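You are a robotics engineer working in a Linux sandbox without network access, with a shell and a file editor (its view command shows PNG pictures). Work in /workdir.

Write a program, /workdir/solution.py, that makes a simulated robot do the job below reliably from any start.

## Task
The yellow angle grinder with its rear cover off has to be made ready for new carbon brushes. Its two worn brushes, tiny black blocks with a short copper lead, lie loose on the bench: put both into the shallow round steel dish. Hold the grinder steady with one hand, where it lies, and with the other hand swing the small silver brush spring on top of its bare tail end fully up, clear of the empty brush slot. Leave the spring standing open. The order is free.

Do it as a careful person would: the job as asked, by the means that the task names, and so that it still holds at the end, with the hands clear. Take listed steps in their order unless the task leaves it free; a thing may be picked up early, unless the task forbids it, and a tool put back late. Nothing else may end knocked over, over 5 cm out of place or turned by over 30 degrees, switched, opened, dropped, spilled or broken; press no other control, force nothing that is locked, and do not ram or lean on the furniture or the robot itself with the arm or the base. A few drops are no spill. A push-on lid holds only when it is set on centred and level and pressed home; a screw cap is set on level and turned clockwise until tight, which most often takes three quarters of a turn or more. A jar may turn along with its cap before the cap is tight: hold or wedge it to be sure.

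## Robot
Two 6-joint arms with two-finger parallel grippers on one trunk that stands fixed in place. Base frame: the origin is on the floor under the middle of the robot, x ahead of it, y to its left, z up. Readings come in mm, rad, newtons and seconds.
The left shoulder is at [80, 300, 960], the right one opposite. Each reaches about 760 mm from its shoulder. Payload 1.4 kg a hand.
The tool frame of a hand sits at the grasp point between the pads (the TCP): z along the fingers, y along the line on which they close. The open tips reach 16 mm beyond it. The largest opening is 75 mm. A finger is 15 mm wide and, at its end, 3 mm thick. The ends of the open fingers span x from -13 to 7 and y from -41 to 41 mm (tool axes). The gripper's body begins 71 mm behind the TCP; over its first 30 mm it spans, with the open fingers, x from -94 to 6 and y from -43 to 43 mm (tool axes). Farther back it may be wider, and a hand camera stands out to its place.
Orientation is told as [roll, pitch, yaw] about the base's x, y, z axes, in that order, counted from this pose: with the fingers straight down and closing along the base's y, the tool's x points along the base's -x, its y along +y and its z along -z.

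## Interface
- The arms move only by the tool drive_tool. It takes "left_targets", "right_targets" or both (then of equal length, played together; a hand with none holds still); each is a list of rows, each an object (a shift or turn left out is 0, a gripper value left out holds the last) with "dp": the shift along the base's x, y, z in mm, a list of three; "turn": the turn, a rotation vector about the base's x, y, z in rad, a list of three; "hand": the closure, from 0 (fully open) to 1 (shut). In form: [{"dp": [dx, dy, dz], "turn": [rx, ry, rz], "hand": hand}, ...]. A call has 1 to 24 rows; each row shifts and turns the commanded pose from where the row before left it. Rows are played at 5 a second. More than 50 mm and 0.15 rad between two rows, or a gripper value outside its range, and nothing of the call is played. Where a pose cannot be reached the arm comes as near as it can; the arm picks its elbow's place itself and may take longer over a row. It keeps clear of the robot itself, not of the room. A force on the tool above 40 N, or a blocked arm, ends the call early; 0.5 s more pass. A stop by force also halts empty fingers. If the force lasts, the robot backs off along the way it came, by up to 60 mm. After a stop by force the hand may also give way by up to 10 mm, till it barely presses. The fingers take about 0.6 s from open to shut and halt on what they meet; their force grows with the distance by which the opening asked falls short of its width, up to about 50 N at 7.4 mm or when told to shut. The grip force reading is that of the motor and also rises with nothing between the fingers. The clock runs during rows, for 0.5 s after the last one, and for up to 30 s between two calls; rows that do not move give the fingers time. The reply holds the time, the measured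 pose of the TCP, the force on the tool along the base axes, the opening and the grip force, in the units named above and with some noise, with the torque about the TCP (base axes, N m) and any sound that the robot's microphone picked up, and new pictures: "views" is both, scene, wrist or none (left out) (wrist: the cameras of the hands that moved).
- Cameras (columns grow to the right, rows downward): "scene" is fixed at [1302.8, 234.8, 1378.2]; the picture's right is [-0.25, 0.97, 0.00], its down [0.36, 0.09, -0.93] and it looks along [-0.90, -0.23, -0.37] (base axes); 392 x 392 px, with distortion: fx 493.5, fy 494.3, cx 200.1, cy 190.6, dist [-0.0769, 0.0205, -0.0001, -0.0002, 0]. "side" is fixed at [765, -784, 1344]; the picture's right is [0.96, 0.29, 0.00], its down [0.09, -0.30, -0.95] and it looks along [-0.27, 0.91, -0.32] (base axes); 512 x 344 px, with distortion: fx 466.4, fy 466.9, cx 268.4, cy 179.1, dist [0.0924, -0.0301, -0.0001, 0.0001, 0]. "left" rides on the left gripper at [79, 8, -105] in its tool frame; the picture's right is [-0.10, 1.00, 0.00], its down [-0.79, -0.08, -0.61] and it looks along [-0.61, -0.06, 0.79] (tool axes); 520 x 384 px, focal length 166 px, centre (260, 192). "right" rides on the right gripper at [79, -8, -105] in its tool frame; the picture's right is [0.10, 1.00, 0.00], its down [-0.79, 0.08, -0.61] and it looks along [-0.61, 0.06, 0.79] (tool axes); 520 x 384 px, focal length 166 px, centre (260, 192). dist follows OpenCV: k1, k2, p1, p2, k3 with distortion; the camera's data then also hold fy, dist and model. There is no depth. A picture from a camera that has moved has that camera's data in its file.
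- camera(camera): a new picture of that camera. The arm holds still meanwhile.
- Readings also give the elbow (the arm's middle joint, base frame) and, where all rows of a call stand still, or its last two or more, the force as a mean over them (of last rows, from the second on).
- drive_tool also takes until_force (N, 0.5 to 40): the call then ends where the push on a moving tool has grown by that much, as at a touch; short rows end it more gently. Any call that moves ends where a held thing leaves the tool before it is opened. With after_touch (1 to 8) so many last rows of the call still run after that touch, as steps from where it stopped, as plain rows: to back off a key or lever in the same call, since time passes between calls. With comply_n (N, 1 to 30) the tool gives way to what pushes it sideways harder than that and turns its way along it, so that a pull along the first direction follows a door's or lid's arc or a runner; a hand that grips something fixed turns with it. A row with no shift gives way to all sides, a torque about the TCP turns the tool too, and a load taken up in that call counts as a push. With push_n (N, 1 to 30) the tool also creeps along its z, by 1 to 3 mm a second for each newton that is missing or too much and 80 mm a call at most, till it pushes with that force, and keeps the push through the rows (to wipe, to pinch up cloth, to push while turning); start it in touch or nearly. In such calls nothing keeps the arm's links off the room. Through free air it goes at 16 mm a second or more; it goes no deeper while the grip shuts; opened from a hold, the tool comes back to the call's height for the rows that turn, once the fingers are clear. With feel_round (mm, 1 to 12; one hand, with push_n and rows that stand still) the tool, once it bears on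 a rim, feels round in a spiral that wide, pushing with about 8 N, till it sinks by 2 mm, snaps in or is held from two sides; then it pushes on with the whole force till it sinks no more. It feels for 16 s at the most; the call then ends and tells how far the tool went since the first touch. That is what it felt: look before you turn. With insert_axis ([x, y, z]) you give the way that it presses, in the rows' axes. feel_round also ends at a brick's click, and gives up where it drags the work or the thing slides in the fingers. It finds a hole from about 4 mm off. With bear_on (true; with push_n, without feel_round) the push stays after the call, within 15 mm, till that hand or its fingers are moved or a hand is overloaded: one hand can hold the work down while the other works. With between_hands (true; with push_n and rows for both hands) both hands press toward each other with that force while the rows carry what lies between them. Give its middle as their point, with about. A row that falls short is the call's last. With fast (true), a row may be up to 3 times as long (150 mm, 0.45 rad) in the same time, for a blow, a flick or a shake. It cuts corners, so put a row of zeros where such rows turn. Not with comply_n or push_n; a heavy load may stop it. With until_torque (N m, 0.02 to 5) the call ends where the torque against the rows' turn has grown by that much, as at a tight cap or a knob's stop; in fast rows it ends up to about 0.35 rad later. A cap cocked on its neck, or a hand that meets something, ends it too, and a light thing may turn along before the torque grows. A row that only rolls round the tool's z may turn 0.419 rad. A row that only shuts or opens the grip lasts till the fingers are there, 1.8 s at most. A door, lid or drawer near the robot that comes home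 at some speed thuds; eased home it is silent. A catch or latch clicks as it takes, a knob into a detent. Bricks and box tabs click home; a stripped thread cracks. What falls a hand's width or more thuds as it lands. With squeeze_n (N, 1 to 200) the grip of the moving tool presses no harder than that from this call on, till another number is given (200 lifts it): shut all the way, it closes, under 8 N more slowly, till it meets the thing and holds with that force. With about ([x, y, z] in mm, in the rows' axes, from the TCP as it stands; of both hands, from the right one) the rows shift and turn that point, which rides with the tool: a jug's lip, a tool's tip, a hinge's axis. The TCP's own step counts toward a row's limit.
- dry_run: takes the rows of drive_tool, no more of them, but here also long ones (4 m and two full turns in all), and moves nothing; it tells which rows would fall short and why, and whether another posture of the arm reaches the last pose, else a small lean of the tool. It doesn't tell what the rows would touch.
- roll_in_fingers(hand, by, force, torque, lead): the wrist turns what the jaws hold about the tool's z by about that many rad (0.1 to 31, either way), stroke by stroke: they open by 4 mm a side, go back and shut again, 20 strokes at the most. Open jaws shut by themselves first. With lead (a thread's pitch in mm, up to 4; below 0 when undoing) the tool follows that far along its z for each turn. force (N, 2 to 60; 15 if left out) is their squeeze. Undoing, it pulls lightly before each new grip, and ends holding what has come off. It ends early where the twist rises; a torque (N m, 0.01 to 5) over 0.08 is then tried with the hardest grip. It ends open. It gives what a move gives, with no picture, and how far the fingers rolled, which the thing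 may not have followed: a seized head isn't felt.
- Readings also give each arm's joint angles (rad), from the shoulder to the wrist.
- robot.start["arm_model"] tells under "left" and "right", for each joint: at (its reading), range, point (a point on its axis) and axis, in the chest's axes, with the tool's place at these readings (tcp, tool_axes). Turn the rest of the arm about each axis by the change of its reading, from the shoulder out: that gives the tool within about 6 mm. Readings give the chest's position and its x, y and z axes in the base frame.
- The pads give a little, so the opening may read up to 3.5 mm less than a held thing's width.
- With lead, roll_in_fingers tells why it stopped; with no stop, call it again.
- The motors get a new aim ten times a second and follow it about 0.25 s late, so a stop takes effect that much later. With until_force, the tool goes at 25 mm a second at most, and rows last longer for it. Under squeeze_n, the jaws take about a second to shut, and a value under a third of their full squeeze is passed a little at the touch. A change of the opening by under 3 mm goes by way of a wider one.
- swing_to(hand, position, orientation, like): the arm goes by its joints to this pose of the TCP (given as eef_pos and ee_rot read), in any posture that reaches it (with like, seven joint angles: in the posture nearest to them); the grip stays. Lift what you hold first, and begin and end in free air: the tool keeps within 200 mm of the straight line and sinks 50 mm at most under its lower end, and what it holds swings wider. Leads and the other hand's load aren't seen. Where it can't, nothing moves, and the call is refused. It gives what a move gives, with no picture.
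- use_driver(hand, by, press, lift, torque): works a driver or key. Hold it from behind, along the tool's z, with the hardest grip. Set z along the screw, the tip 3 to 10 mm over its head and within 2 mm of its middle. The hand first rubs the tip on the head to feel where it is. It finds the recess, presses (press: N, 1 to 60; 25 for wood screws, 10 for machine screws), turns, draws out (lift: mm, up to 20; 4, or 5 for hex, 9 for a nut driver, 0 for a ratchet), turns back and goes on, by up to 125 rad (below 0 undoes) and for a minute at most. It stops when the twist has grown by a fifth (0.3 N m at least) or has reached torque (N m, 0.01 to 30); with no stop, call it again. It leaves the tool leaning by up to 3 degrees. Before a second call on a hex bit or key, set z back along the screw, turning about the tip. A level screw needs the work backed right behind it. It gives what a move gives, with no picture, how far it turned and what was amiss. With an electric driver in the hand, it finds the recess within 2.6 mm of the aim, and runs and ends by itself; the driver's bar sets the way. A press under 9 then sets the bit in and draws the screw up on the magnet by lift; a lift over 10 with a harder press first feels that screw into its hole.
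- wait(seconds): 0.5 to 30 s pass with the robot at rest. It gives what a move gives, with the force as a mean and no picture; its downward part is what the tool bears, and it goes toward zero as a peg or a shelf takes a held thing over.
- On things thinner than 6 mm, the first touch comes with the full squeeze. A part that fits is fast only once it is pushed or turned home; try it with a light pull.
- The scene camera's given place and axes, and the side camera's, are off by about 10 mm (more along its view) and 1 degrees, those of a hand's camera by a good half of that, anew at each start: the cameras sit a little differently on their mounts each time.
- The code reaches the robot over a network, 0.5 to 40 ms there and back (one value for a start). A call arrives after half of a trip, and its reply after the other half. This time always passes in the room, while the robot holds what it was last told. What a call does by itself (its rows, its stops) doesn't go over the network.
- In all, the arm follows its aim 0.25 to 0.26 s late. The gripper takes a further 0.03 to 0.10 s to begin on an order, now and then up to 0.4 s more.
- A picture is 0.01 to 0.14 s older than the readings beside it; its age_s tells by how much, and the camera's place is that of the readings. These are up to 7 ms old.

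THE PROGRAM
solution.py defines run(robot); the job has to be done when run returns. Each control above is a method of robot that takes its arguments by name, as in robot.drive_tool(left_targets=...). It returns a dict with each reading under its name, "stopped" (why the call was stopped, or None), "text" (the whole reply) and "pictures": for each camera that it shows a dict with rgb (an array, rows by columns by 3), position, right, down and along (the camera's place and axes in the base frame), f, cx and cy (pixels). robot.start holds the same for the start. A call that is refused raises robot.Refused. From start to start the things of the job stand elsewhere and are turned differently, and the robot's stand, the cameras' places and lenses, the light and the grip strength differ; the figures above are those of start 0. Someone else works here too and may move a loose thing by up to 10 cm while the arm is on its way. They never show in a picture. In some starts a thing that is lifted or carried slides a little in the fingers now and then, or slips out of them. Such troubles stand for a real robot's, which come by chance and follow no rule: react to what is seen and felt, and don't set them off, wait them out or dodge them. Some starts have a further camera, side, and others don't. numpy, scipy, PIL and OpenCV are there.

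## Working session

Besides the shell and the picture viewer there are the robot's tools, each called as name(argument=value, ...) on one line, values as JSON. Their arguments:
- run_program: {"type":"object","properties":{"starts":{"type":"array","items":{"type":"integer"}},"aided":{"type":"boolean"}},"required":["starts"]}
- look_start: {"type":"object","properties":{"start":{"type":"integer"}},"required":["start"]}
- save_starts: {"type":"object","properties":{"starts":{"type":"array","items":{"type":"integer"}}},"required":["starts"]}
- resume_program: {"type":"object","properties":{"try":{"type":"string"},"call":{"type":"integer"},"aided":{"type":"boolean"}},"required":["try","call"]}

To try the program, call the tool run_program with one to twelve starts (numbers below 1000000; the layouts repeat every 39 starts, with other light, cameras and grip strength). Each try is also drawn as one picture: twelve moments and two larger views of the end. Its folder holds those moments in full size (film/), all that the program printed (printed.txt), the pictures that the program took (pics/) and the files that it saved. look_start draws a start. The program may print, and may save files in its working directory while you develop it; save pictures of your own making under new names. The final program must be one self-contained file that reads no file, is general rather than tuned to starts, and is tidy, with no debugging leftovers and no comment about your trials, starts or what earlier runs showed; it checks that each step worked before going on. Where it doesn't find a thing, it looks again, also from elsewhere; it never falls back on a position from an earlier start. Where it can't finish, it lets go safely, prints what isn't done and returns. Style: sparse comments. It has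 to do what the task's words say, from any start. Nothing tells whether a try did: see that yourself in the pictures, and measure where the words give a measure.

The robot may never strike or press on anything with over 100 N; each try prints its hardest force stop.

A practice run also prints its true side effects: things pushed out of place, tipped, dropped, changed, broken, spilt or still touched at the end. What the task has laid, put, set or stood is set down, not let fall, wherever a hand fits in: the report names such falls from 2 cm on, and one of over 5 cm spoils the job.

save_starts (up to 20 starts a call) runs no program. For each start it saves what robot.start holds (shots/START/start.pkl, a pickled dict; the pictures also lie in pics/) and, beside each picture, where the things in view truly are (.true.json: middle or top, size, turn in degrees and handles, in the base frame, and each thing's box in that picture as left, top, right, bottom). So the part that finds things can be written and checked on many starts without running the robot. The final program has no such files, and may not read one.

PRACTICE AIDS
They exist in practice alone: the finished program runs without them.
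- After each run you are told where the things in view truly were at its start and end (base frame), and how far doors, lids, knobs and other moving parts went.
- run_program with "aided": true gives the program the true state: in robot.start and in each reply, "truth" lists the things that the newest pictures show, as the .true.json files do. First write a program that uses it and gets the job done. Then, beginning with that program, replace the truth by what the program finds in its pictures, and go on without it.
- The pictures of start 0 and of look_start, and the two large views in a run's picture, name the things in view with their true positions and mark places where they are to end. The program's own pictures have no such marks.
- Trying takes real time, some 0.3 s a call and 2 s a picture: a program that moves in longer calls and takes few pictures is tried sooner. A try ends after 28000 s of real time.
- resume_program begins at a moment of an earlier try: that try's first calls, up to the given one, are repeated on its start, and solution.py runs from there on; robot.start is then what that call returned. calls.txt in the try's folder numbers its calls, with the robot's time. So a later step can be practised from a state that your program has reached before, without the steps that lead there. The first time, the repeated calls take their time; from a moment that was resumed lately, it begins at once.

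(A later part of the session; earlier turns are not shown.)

```bash
cd /workdir; cat src/b_room.py src/d_rig.py
```

```text
# ---------------------------------------------------------------- the bench

def sweep_planes(views, area, heights):
    """For each cell the height at which the pictures agree best, and how well they agree there."""
    scores = []
    for height in heights:
        total, squares, count, count_squares = np.zeros((4,) + area.shape, np.float32)
        for view in views:
            image, seen = view.on_plane(view.light, area, height)
            steepness = np.clip(1.5 - area.distance(view.position) / max(view.position[2] - height, 1) / 2, 0, 1)
            weight = cv2.erode(seen.astype(np.uint8), np.ones((7, 7))) * steepness.astype(np.float32)
            detail = area.blur(image, 1.6) - area.blur(image, 6)
            detail *= weight / np.sqrt(area.blur(detail ** 2, 6) + 1e-5)
            total += detail
            squares += detail ** 2
            count += weight
            count_squares += weight ** 2
        scores.append(area.blur(total ** 2 - squares, 5) / (area.blur(count ** 2 - count_squares, 5) + 1.5))
    scores = np.array(scores)
    best = scores.argmax(0).clip(1, len(heights) - 2)
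    below, peak, above = (np.take_along_axis(scores, best[None] + k, 0)[0] for k in (-1, 0, 1))
    between = (above - below) / np.maximum(4 * peak - 2 * above - 2 * below, 1e-6)
    agreement = np.where(scores.max(0) > peak, 0, peak - scores.min(0).clip(0))
    return heights[best] + between.clip(-1, 1) * (heights[1] - heights[0]), agreement


def fit_bench(views, area, heights):
    """The height of the bench in the middle of the area, and its slope."""
    relief, score = sweep_planes(views, area, heights)
    sure = score > 0.25
    if sure.mean() < 0.03:
        raise Failure("the bench is not to be seen")
    relief, design = relief[sure], np.c_[np.ones(sure.sum()), area.xy[sure] - area.xy.mean((0, 1))]
    votes = [(np.abs(relief - height) < 5).sum() for height in heights]
    plane = np.array([heights[np.argmax(votes)], 0, 0])
    for scale in (6, 5, 4, 3, 2, 2, 1.5, 1.5, 1, 1, 1):
        weight = 1 / (1 + ((design @ plane - relief) / scale) ** 2)
        plane = np.linalg.lstsq(design * weight[:, None], relief * weight, rcond=None)[0]
    return plane[0], plane[1:]


def hand_spheres(arm, opening):
    """Spheres that cover the hand (tool frame: x, y, z, radius), those of the fingers first."""
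    finger = np.array([[x, radius, z, radius] for z, radius, edge in FINGER_SECTIONS
                       for x in np.linspace(edge + radius, 7 - radius, 2 + (z < -10))])
    fingers = ((finger + [0, opening / 2, 0, 0])[:, None] * [[1, 1, 1, 1], [1, -1, 1, 1]]).reshape(-1, 4)
    camera = arm.lens()[0]
    rest = [[-44, 0, -125, 40], [*arm.wrist_in_tool, 42], [*(camera + [3, 0, -4]), 17],
            [*(camera - [25, 0, 10]), 11], [*(camera - [50, 0, 15]), 11]]
    return np.vstack([fingers, grid([-74, -44, -14], [-24, 0, 24], [-90], [22]), rest])


class Room:
    """What stands on the bench, and how far the hands are from it."""

    STEP, LEVELS = 4.0, 44

    def __init__(self, views, bench, dish, grinder):
        self.bench, self.dish, self.grinder = bench, dish, grinder
        self.area = Area(*WORKSPACE, self.STEP)
        fine = Area(*WORKSPACE, self.STEP / 2)
        relief, score = sweep_planes(views, fine, bench + np.arange(-8, 104, 4.0))
        self.bare = fine.blur((score > 0.25) & (np.abs(relief - bench) < 5), 20)[::2, ::2]
        relief = np.where(score > 0.25, relief - bench, 0)
        patches = ndimage.label((relief > 5) & (ndimage.morphological_gradient(relief, 3) < 5))[0]
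        solid = ndimage.binary_dilation((patches > 0) & (np.bincount(patches.ravel())[patches] > 35))
        relief = ndimage.maximum_filter(np.where(solid, relief, 0), 2)[::2, ::2][:self.area.shape[0], :self.area.shape[1]]
        yellow = blend(views, lambda v: v.yellow, self.area, bench + 45) > 0.65
        relief = np.maximum(relief, 70 * ndimage.binary_opening(yellow, iterations=3))
        tops = np.dstack([self.area.xy, bench + relief])
        modelled = (self.area.distance(dish) < DISH_RADIUS + 14) | (self.from_grinder(tops) < 22)
        self.relief = np.where(modelled, 0, relief)
        free = self.relief[..., None] < 4 + self.STEP * np.arange(self.LEVELS)
        self.distance = ndimage.distance_transform_edt(free, self.STEP).astype(np.float32)

    def from_grinder(self, points):
        local = (points - self.grinder[:3]) @ grinder_axes(self.grinder[3]) - GRINDER_AXIS
        x, y, z = np.moveaxis(local, -1, 0)
        distances = [np.maximum(np.hypot(x, z) - radius, np.maximum(a - y, y - b))
                     for a, b, radius in ((-80, 0, 25), (0, 100, 33), (100, 205, 41))]
        return np.min(distances + [np.maximum(np.hypot(x, y - 175) - 64, z + 18)], 0)

    def from_dish(self, points):
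        radius, height = np.linalg.norm(points[..., :2] - self.dish[:2], axis=-1), points[..., 2] - self.bench
        wall = np.interp(height, [DISH_FLOOR, DISH_HEIGHT], [DISH_RADIUS - 13, DISH_RADIUS])
        return np.hypot(np.abs(radius - wall), np.maximum(height - DISH_HEIGHT, 0)) - 2

    def from_clutter(self, points):
        cells = (points - [*self.area.corner, self.bench + 4]) / self.STEP
        return ndimage.map_coordinates(self.distance, np.moveaxis(cells, -1, 0), order=1, mode="nearest")

    def on_bench(self, point):
        return ndimage.map_coordinates(self.bare, np.c_[(point[:2] - self.area.corner) / self.STEP], order=0)[0] > 0.15

    def gaps(self, points):
        return np.min([self.from_grinder(points), self.from_dish(points), self.from_clutter(points)], 0)

    def in_sight(self, target, eyes):
        """Whether nothing stands between the target and each of the eyes."""
        return self.gaps(target + unit(eyes - target)[:, None] * np.c_[np.arange(24, 110, 6)]).min(1) > 3
# ------------------------------------------------------------ moving the arms

class Rig:
    """Moves the arms in the calibrated frame and takes their pictures."""

    EASE = np.array([1, 0.2, 1, 1.5, 1, 0]) ** 2
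    TRAIL = np.radians([[-0.2, -0.65, -0.45, -0.15, -0.4, -0.3], [0.15, 0.7, 0, 0.45, 0.25, 0.3]])
    SLACK = np.radians([0.15, 0, 0.05, 0.15, 0.15, 0])

    def __init__(self, robot):
        self.robot = robot
        self.arms = self.right, self.left = Arm(robot.start, "right"), Arm(robot.start, "left")
        self.survey = Survey(self.arms)
        self.reply, self.room = robot.start, None
        self.rng = np.random.default_rng(0)

    def other(self, arm):
        return self.left if arm is self.right else self.right

    def take_arm(self, cost):
        """The arm with the least cost, once the other one is out of its way."""
        arm = min(self.arms, key=cost)
        self.park(self.other(arm))
        return arm

    def park(self, arm):
        for _ in range(3):
            if np.array_equal(arm.aim, arm.home) or self.travel(arm, arm.home):
                return
        raise Failure("the %s arm is blocked" % arm.name)

    def drive(self, arm, aims, opening=None, rest=1, **options):
        """Play a path of motor angles; return whether it ran to its end."""
        poses = [arm.forward(q)[:2] for q in [arm.aim, *aims]]
        rows = [{"dp": (b[0] - a[0]).tolist(), "turn": turn_vector(b[1] @ a[1].T).tolist()}
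                for a, b in zip(poses, poses[1:])]
        rows += [{"dp": [0, 0, 0]} for _ in range(rest)]
        if opening is not None:
            rows[0]["hand"] = float(np.clip(1 - opening / MAX_OPENING, 0, 1))
        for k in range(0, len(rows), 24):
            self.reply = self.robot.drive_tool(**{arm.name + "_targets": rows[k:k + 24]}, **options)
            self.right.read(self.reply)
            self.left.read(self.reply)
            if self.reply["stopped"] or "out of reach" in self.reply["text"]:
                arm.aim = arm.q.copy()
                return False
        if len(aims):
            arm.aim = np.array(aims[-1])
        return True

    def sweep(self, arm, *stations, step=35.0, **options):
        """Go through these motor angles along straight lines in joint space, in rows of at most that step."""
        aims = [arm.aim]
        for q in stations:
            for n in range(1, 400):
                leg = np.linspace(aims[-1], q, n + 1)
                poses = [arm.forward(a)[:2] for a in leg]
                if all(np.linalg.norm(b[0] - a[0]) < step and np.linalg.norm(turn_vector(b[1] @ a[1].T)) < 0.13
                       for a, b in zip(poses, poses[1:])):
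                    break
            aims.extend(leg[1:])
        return self.drive(arm, aims[1:], **options)

    def clearances(self, arm, position, rotation, opening):
        """For each tool pose and each sphere of the hand and forearm, its gap to the things and to the bench."""
        def spheres(of, at, axes, width):
            hand = hand_spheres(of, width)
            wrist = at + axes @ of.wrist_in_tool
            forearm = wrist[..., None, :] + np.c_[[50, 110]] * unit(of.points[1] + 60 * UP - wrist)[..., None, :]
            centres = at[..., None, :] + hand[:, :3] @ np.swapaxes(axes, -1, -2)
            return np.concatenate([centres, forearm], -2), np.r_[hand[:, 3], 36, 36]

        centres, radii = spheres(arm, position, rotation, opening)
        partner = self.other(arm)
        gaps = self.room.gaps(centres)
        for centre, radius in zip(*spheres(partner, *partner.pose(), partner.opening)):
            if radius > 8:
                gaps = np.minimum(gaps, np.linalg.norm(centres - centre, axis=-1) - radius - 5)
        return gaps - radii, centres[..., 2] - self.room.bench - radii

    def clearance(self, arm, position, rotation, opening=MAX_OPENING):
        return np.minimum(*self.clearances(arm, position, rotation, opening)).min(-1)

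    def travel(self, arm, q, opening=None):
        """Go to these motor angles, up and over whatever is in the way."""
        def gap(a, b):
            poses = [arm.pose(x) for x in np.linspace(a, b, 2 + int(np.abs(a - b).max() / 0.04))]
            return self.clearance(arm, *map(np.array, zip(*poses)), max(arm.opening, opening or 0)).min()

        def lowest(a, b):
            for angle in np.arange(0, 0.6, 0.02):
                if gap(arm.raised(a, angle), arm.raised(b, angle)) > TRAVEL_GAP:
                    return arm.raised(a, angle), arm.raised(b, angle)
            raise Failure("there is no free way for the %s arm" % arm.name)

        start, end = lowest(lowest(arm.aim, arm.aim)[0], lowest(q, q)[0])
        return ((np.array_equal(start, arm.aim) or self.sweep(arm, start, step=16, rest=0))
                and self.sweep(arm, end, opening=opening, rest=2 * np.array_equal(end, q))
                and (np.array_equal(end, q) or self.sweep(arm, q, step=12, rest=2)))

    def glide(self, arm, position, rotation, step=8.0, **options):
        """Go to a nearby pose along a straight line, leading each joint by what its friction takes."""
        start, axes = arm.pose()
        shares = np.linspace(0, 1, 2 + int(np.linalg.norm(position - start) / step))[1:]
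        swing = turn_vector(rotation @ axes.T)
        aims, margins = zip(*(arm.inverse(start + s * (position - start), turn(s * swing) @ axes) for s in shares))
        change = aims[-1] - arm.q
        lead = np.where(np.abs(change) > np.radians(0.2), np.where(change > 0, self.TRAIL[1], self.TRAIL[0]), arm.aim - arm.q)
        return min(margins) > -0.03 and self.sweep(arm, *(aims + lead), **{"rest": 2, **options})

    def nudge(self, arm, shift, point, **options):
        """Shift a point of the tool a little, sparing the joints that stick most."""
        position, rotation, points, axes = arm.forward(arm.true_angles(arm.q))
        jacobian = np.cross(axes, position + rotation @ point - points).T
        change = 0.7 * self.EASE * (jacobian.T @ np.linalg.solve(jacobian * self.EASE @ jacobian.T + 300 * np.eye(3), shift))
        way = np.sign(change) * (np.abs(change) > np.radians(0.08))
        slack = np.clip(self.SLACK - way * (arm.aim - arm.q), 0, np.radians(0.3))
        return self.sweep(arm, arm.aim + change + way * slack, step=6, **options)

    def settle(self, arm, target, point, tolerance=1.0):
        """Bring a point of the tool onto a nearby target; return how far off it stays."""
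        sizes = [np.inf] * 3
        for _ in range(12):
            error = target - arm.locate(point)
            sizes.append(np.linalg.norm(error))
            stuck = sizes[-1] > max(4, sizes[-4] - 1)
            if sizes[-1] < tolerance or stuck or not self.nudge(arm, error * min(1, 8 / sizes[-1]), point):
                break
        return np.linalg.norm(target - arm.locate(point))

    def look(self, arm):
        view = View(arm, self.robot.camera(camera=arm.name)["pictures"][arm.name])
        self.survey.add(view)
        return view

    def angles(self, arm, point, count):
        """A wide choice of the tool's azimuth, lean and roll for work at this point."""
        return self.rng.uniform([-1.1, 0, -2.2], [1.1, 1.5, 2.2], (count, 3)) + [arm.azimuth(point), 0, 0]

    def strain(self, arm, position, rotation, opening, allowance, comfort):
        """A cost that grows near the arm's limits and near obstacles; the fingers may come closer by the allowance."""
        q, margin = arm.inverse(position, rotation)
        cost, k = BARRED * (2 - 10 * margin), margin > -0.05
        things, bench = self.clearances(arm, position[k], rotation[k], opening)
        things[:, :FINGER_SPHERES] += allowance
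        gap = np.minimum(things.min(1), bench[:, FINGER_SPHERES:].min(1))
        beyond = np.maximum(-10 * margin[k], -gap / 20)
        cost[k] = (1.5 * (0.9 - q[k, 2]).clip(0) ** 2 + 0.3 * (1 - margin[k] / 0.1).clip(0)
                   + 2 * (1 - gap / comfort).clip(0) ** 2 + BARRED * (beyond > 0) * (1 + beyond))
        return cost

    def vantage(self, arm, target, directions, distances, extent, steepness, bias):
        """Motor angles for a close, open view of the target from a direction unlike the given ones."""
        n, rng = 12000, self.rng
        elevation = np.arcsin(rng.uniform(np.sin(steepness), 1, n))[:, None]
        direction = heading(rng.uniform(-np.pi, np.pi, n)) * np.cos(elevation) + UP * np.sin(elevation)
        distance = rng.uniform(*distances, n)
        rotation = attitude(*self.angles(arm, target, n).T)
        place, lens = arm.lens()
        position = target + direction * distance[:, None] - rotation @ place
        q, margin = arm.inverse(position, rotation)
        local = -np.einsum("ni,nij->nj", direction, rotation @ lens)
        depth = np.maximum(local[:, 2], 0.01)
        pixels = local[:, :2] / depth[:, None] * arm.focal + arm.centre
        room_in_picture = ndimage.distance_transform_edt(np.pad(arm.free_mask(arm.opening), 1))
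        room_in_picture = ndimage.map_coordinates(room_in_picture, pixels.T[::-1] + 1, order=0)
        good = np.nonzero((margin > 0.04) & (room_in_picture > extent * arm.focal / distance / depth ** 1.5))[0]
        good = good[self.clearance(arm, position[good], rotation[good], arm.opening) > 24]
        good = good[self.room.in_sight(target, target + direction[good])]
        if not len(good):
            return None, None
        novelty = np.min([np.linalg.norm(direction - d, axis=1) for d in directions] + [np.full(n, 0.65)], 0)
        cost = np.log(distance * depth ** 0.5) - 2.5 * novelty + 0.08 * np.abs(q - arm.q).max(1) - direction @ bias
        best = good[cost[good].argmin()]
        return arm.inverse(position[best], rotation[best])[0], direction[best]

    def inspect(self, arm, target, count, distances, extent, steepness=0.6, bias=(0, 0, 0)):
        """Take pictures of the target from several sides."""
        views, directions = [], []
        for _ in range(count):
            q, direction = self.vantage(arm, target, directions, distances, extent, steepness, bias)
            if q is not None and self.travel(arm, q):
                views.append(self.look(arm))
                directions.append(direction)
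        self.survey.solve()
        return views
```

```bash
cd /workdir; cat src/c_find.py src/e_map.py
```

```text
# ------------------------------------------------------------ finding things

def climb(score, best, steps, rounds=8, tries=150):
    """Maximise a score, which takes many guesses at once, by ever smaller random steps."""
    rng = np.random.default_rng(0)
    for k in range(rounds):
        guesses = np.vstack([best, best + rng.normal(size=(tries, len(best))) * steps * 0.65 ** k])
        scores = score(guesses)
        best = guesses[scores.argmax()]
    return best, scores.max()


def peaks(image, area, spacing, count):
    """The cells of the highest local maxima."""
    cells = np.argwhere(image == ndimage.maximum_filter(image, int(spacing / area.step) | 1))
    return [tuple(c) for c in cells[np.argsort(-image[tuple(cells.T)])[:count]]]


def blend(views, image, area, height, prior=0.1, treat=lambda plane: plane):
    """The mean of the views' images on a level plane; near and steep views count most."""
    total, weights = 0, prior
    for view in views:
        plane, seen = view.on_plane(image(view), area, height)
        drop = max(view.position[2] - height, 1)
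        distance = np.hypot(area.distance(view.position), drop)
        weight = cv2.erode(seen.astype(np.uint8), np.ones((5, 5))) * drop / distance * (200 / distance) ** 2
        total, weights = total + treat(plane) * weight, weights + weight
    return total / weights


def find_dish(views, area, bench):
    """The middle of the dish's rim, and the share of the rim that shows as an edge."""
    def edges(plane):
        across, along = np.gradient(area.blur(plane, 1.5), area.step)
        slope = across + 1j * along
        return slope ** 2 / (area.blur(np.abs(slope) ** 2, 3) + 1e-4)

    reach = (DISH_RADIUS + 6) // area.step * area.step
    offset = Area([-reach] * 2, [reach] * 2, area.step).xy @ [1, 1j]
    ring = np.exp(-(np.abs(offset) - DISH_RADIUS) ** 2 / 8)
    ring = ring * np.exp(-2j * np.angle(offset)) / ring.sum()
    best = (None, 0)
    for height in bench + DISH_HEIGHT + np.arange(-4, 5, 2):
        score = signal.fftconvolve(blend(views, lambda v: v.light, area, height, treat=edges), ring, "same").real
        if score.max() > best[1]:
            best = np.r_[area.xy.reshape(-1, 2)[score.argmax()], height], score.max()
    return best


def grinder_axes(yaw):
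    return Rotation.from_euler("ZX", np.stack([yaw, np.full_like(yaw, GRINDER_TILT)], -1)).as_matrix()


def on_grinder(pose, points):
    """Points of the grinder's own frame in the room, for one or many poses (x, y, z, yaw)."""
    return np.asarray(points) @ np.swapaxes(grinder_axes(pose[..., 3]), -1, -2) + pose[..., None, :3]


def body_score(views, poses, gap):
    """How well the yellow in the pictures ends at the outline that the grinder's body would have."""
    y, inner, outer = BODY_SECTIONS.T
    middles = on_grinder(poses, np.outer(np.r_[y, BODY_END], [0, 1, 0]) + GRINDER_AXIS)
    axis, total, weights = grinder_axes(poses[:, 3])[:, None, :, 1], 0, 1.0
    for view in views:
        side = np.cross(axis, view.position - middles)
        distance, side = np.linalg.norm(side, axis=-1, keepdims=True), unit(side)
        facing, pairs = np.cross(side, axis), []
        for radius, end in ((inner - gap, -gap), (outer + gap, gap)):
            cosine = np.minimum(radius[:, None] / distance[:, :-1], 1)
            near = middles[:, :-1] + radius[:, None] * cosine * facing[:, :-1]
            wide = radius[:, None] * np.sqrt(1 - cosine ** 2) * side[:, :-1]
            flange = middles[:, -1:] + end * axis + 35 * facing[:, -1:] + np.c_[[-15, -5, 5, 15]] * side[:, -1:]
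            pairs.append(np.hstack([near + wide, near - wide, flange]))
        yellow, seen = view.sample(np.array(pairs), view.yellow)
        weight = seen.all(0) * (200 / np.linalg.norm(pairs[0] - view.position, axis=-1)) ** 2
        total, weights = total + weight * (yellow[0] - yellow[1]), weights + weight
    return (total / weights).mean(1)


def find_grinder(views, area, bench):
    """The pose of the grinder by its yellow body, and how well it fits."""
    yellow = area.blur(blend(views, lambda v: v.yellow, area, bench + 55), 15)
    fits = []
    for cell in peaks(yellow, area, 80, 4):
        along, yaw = grid([20, 50, 80, 110], np.arange(-np.pi, np.pi, 0.2)).T
        guesses = np.c_[np.r_[area.xy[cell], bench + POST_HEIGHT] - along[:, None] * heading(yaw + np.pi / 2), yaw]
        for guess in guesses[np.argsort(-body_score(views, guesses, 14))[:4]]:
            fits.append(climb(lambda poses: body_score(views, poses, 10), guess, [12, 12, 0, 0.12], 4, 60))
    pose = max(fits, key=lambda fit: fit[1])[0]
    return climb(lambda poses: body_score(views, poses, 2.5), pose, [4, 4, 2, 0.04])


def tail_score(views, poses, patches):
    """How well the red in the pictures correlates with that of patches on the tail."""
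    points = [grid(np.arange(x0, x1, 1.2), np.arange(y0, y1, 1.2), [z], [red]) for x0, x1, y0, y1, z, red in patches]
    points, expected = np.hsplit(np.vstack(points), [3])
    total = 0
    for view in views:
        red, seen = view.sample(on_grinder(poses, points), np.sqrt(view.rgb[..., 0], dtype=np.float32))
        count = seen.sum(1, keepdims=True) + 1e-6
        a, b = (seen * (v - (v * seen).sum(1, keepdims=True) / count) for v in (red, expected.T))
        total = total + (a * b).sum(1) / np.sqrt((a * a).sum(1) * (b * b).sum(1) + 1e-6) * seen.mean(1)
    return total / len(views)


def fit_tail(views, pose, doubt=5.0):
    """The grinder's pose from close pictures of its brush holder, and how well the holder fits."""
    pose = climb(lambda poses: tail_score(views, poses, TAIL_PATCHES), pose, [doubt, doubt, 2, 0], 5, 400)[0]
    return climb(lambda poses: tail_score(views, poses, HOLDER_PATCHES), pose, [0.8, 0.8, 0.8, 0], 6)


def spring_angle(views, pose):
    """How far the spring stands open, by the silver line of its arm, and how clearly that line shows."""
    angles = np.radians(np.arange(-6.0, 87))
    out, across = heading(SPRING_SHUT + angles)[:, None], heading(SPRING_SHUT + angles + np.pi / 2)[:, None]
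    line, total = out * np.c_[np.arange(4.5, SPRING_LENGTH, 0.7)] + SPRING_LEVEL * UP, 0
    for view in views:
        own = climb(lambda poses: tail_score([view], poses, HOLDER_PATCHES), pose, [0.7, 0.7, 0, 0], 5, 60)[0]
        (middle, *beside), seen = view.sample(on_grinder(own, np.array([line + k * across for k in (0, -1.6, 1.6)])),
                                              np.log(view.rgb[..., 2] + np.float32(25)))
        total = total + (seen.all(0) * (middle - np.max(beside, 0))).mean(1)
    return angles[total.argmax()], total.max() / len(views)


def spots(image, area, size, reach, rank):
    """How far the image stands out from a ring round each cell, of which the highest rank - 1 places may be taken."""
    image = area.blur(image, size)
    shifts = np.round(reach * heading(np.arange(12) * np.pi / 6)[:, :2] / area.step)
    ring = np.sort([ndimage.shift(image, shift, order=0, mode="nearest") for shift in shifts], 0)
    return image - ring[-rank].clip(0)


def find_brushes(views, area, bench, count=8):
    """Places where a brass terminal shows beside a carbon block, as (score, terminal), the best first."""
    heights = bench + np.arange(2, 17, 1.5)
    brass = np.array([spots(blend(views, lambda v: v.contrast["brass"], area, h, 0.2), area, 1, 8, 1) for h in heights])
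    carbon = spots(blend(views, lambda v: v.contrast["carbon"], area, bench + 2.5, 0.2), area, 1.5, 11, 2)
    alone = (1.1 - 1.5 * area.blur(blend(views, lambda v: v.yellow, area, bench + 10), 12)).clip(0.2, 1)
    found = []
    for cell in peaks(brass.max(0), area, 18, 8 * count):
        column, block = brass[(...,) + cell], carbon[area.distance(area.xy[cell]) < 14].max()
        score = np.sqrt(max(column.max(), 0) * max(block, 0)) * alone[cell]
        found.append((score, np.r_[area.xy[cell], heights[column.argmax()]]))
    return sorted(found, key=lambda f: -f[0])[:count]


def placed(poses, points):
    """Points of a thing in the room, for one or many poses (x, y, z, yaw, pitch, roll)."""
    return points @ np.swapaxes(Rotation.from_euler("ZYX", poses[..., 3:]).as_matrix(), -1, -2) + poses[..., None, :3]


def brush_score(views, poses, form):
    """How well the pictures show a brush of this form at the poses."""
    def shown(points, image):
        values, seen = map(np.array, zip(*(view.sample(placed(poses, points), image(view)) for view in views)))
        return np.where(seen, values, np.nan)

    middle, half_size, lead = map(np.array, form)
    block = np.nan_to_num(np.fmin.reduce(shown(box(middle, half_size - 0.5, 1.7), lambda v: v.foreign)) - 0.75).mean(1)
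    terminal = shown(box(0, TERMINAL_HALF_SIZE - 0.4, 1.3), lambda v: v.contrast["brass"] + 0.5 * v.foreign)
    copper = shown(polyline(lead), lambda v: v.contrast["copper"])
    return (block * (0.6 + half_size.prod() / 70) + np.nan_to_num(terminal).mean((0, 2))
            + 2.5 * np.nan_to_num(copper).mean((0, 2)))


def carve(views, points):
    """How surely each point is solid: in no picture does the bench show behind it."""
    foreign, seen = map(np.array, zip(*(view.sample(points, view.foreign) for view in views)))
    return np.where(seen, foreign, 1).min(0) * (seen.sum(0) >= 2)


class Brush:
    """A brush as fitted to close pictures, how much the thing is like one, and the solid points of things near it."""

    def __init__(self, views, place, bench):
        self.brass, terminal = find_brushes(views, Area(place - 30, place + 30, 0.5), bench, 3)[0]
        points = box(np.r_[terminal[:2], bench + 10], [25, 25, 8.75], 1.25)
        solid = carve(views, points)
        near = (solid > 0.6) & (np.linalg.norm(points - terminal, axis=1) < 3.5)
        self._fit(views, points[near].mean(0) if near.sum() > 8 else terminal, bench)
        distance, raised = cKDTree(self.points).query(points)[0], points[:, 2] > self.floor + 2.5
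        self.others = points[(solid > 0.95) & (distance > 3.5) & raised]

        # Other things have brass tabs too, but on a bulky body and with no copper lead.
        shell = raised & (np.abs(distance - 5) < 1.5) & (np.linalg.norm(points - self.grips[1], axis=1) < 12)
        bulk = (solid[shell] > 0.6).sum() / max(shell.sum(), 1)
        lead = points[np.abs(np.linalg.norm(points - self.terminal, axis=1) - 4.7) < 2.3]
        copper = np.sort([np.multiply(*view.sample(lead, view.contrast["copper"])) for view in views], 0)[-2].max()
        block = carve(views, box(self.grips[1], [1.5] * 3, 1.5)).mean()
        self.likeness = self.brass * np.clip(min(block / 0.7, (0.25 + min(copper, 0.25) - bulk) / 0.1), 0, 1) ** 2
        print("[%.2f bulk %.2f copper %.2f block %.2f]" % (self.brass, bulk, copper, block), end=" ")  #dbg

    def _fit(self, views, terminal, bench):
        angles = np.arange(24) * np.pi / 12
        rests = np.vstack([grid(angles, angles, [0]), grid(angles, [0], [-np.pi / 2, np.pi / 2])])
        fits = []
        for form in BRUSH_FORMS:
            middle, half_size, lead = form
            outline = np.vstack([box(0, TERMINAL_HALF_SIZE, 4), box(middle, half_size, 3),
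                                 polyline(lead) + [0, 0.8, 0], polyline(lead) - [0, 0.8, 0]])
            poses = np.c_[np.tile(terminal, (len(rests), 1)), rests]
            poses = poses[np.abs(placed(poses, outline)[..., 2].min(1) - bench) < 7]
            for pose in poses[np.argsort(0.17 * (poses[:, 4] != 0) - brush_score(views, poses, form))[:3]]:
                pose, fit = climb(lambda p: brush_score(views, p, form), pose, [0.7, 0.7, 0.7, 0.1, 0, 0], 5, 60)
                fits.append((fit - 0.17 * (pose[4] != 0), pose, form, outline))
        _, self.pose, self.form, outline = max(fits, key=lambda fit: fit[0])
        self.terminal, self.points = self.pose[:3], placed(self.pose, outline)
        self.grips = placed(self.pose, np.array([[0, 0, 0], self.form[0]]))
        self.floor = (2 * self.points[:, 2].min() + bench) / 3

    def sight(self, view):
        """How far from its place the brush shows, across the line of sight, and how clearly."""
        along = unit(self.terminal - view.position)
        side = unit(np.cross(along, view.rotation[:, 1]))
        across = np.c_[[side, np.cross(along, side)], np.zeros((2, 3))]

        def score(shifts):
            return brush_score([view], self.pose + shifts @ across, self.form)

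        shifts = grid(np.arange(-6, 6.1), np.arange(-6, 6.1))
        shift, fit = climb(score, shifts[score(shifts).argmax()], 0.5, 4, 40)
        return shift @ across[:, :3], fit


def count_terminals(views, dish, bench):
    """The number of brass terminals that show in the dish."""
    points = grid(np.arange(-66.0, 67), np.arange(-66.0, 67), np.arange(1, 20, 1.5))
    points = points[np.hypot(*points.T[:2]) < 66] + [*dish[:2], bench + DISH_FLOOR]
    blurs = [1.1 * view.f / np.linalg.norm(view.position - dish) for view in views]
    brass = np.array([np.multiply(*view.sample(points, cv2.GaussianBlur(view.contrast["brass on steel"], (0, 0), blur)))
                      for view, blur in zip(views, blurs)])
    for count in range(2):
        score = (brass.mean(0) + np.sort(brass, 0)[-2]) / 2
        print("%.2f" % score.max(), (points[score.argmax()] - dish).round(), end=" ")  #dbg
        if score.max() < 0.18:
            return count
        best = points[score.argmax()]
        for values, view in zip(brass, views):
            values[np.linalg.norm(np.cross(points - best, unit(best - view.position)), axis=1) < 7] = 0
    return 2
# ----------------------------------------------------------- mapping the room

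def raise_hands(rig):
    """Bring both hands up from in front of the bench."""
    for arm in rig.arms:
        x, y, z = arm.position
        for place, lean in (([x, y, 980], 0.1), ([x, y, 1030], 0.3), ([x + 30, y, 1120], 0.8)):
            if place[2] > z and not rig.sweep(arm, arm.inverse(np.array(place), attitude(0, lean))[0], rest=0):
                raise Failure("the %s arm is blocked" % arm.name)


def look_round(rig, further):
    for arm, side in ((rig.left, -1), (rig.right, 1)):
        for bearing, reach, height, swing, lean, roll in LOOKS:
            place = np.r_[arm.points[0][:2], height] + reach * heading(side * (bearing + further))
            q, margin = arm.inverse(place, attitude(side * (bearing + further + swing), lean, side * roll))
            if margin > 0 and rig.sweep(arm, q, rest=2):
                rig.look(arm)
                arm.home = q


def measure_bench(survey):
    """Calibrate the arms and return the height of the bench."""
    corners = (350, -450), (850, 450)
    survey.solve(12, 10)
    for arm in survey.arms:
        survey.sight_fingers(arm)
    survey.solve(2)
    height = fit_bench(survey.views, Area(*corners, 3), np.arange(840.0, 1000, 4))[0]
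    height, slope = fit_bench(survey.views, Area(*corners, 2), height + np.arange(-14, 15, 2))
    survey.level(slope)
    survey.solve()
    return fit_bench(survey.views, Area(*corners, 2), height + np.arange(-14, 15, 2))[0]


def map_room(rig):
    raise_hands(rig)
    views = rig.survey.views
    for further in (0, -0.25, 0.15):
        look_round(rig, further)
        try:
            bench = measure_bench(rig.survey)
        except Failure:
            continue
        dish, dish_fit = find_dish(views, Area(*WORKSPACE, 2), bench)
        grinder, grinder_fit = find_grinder(views, Area(*WORKSPACE, 5), bench)
        print("map", bench, dish, dish_fit, grinder, grinder_fit)  #dbg
        if dish_fit > 0.35 and grinder_fit > 0.3:
            rig.room = Room(views, bench, dish, grinder)
            return
    raise Failure("the dish and the grinder are not both to be seen")
```

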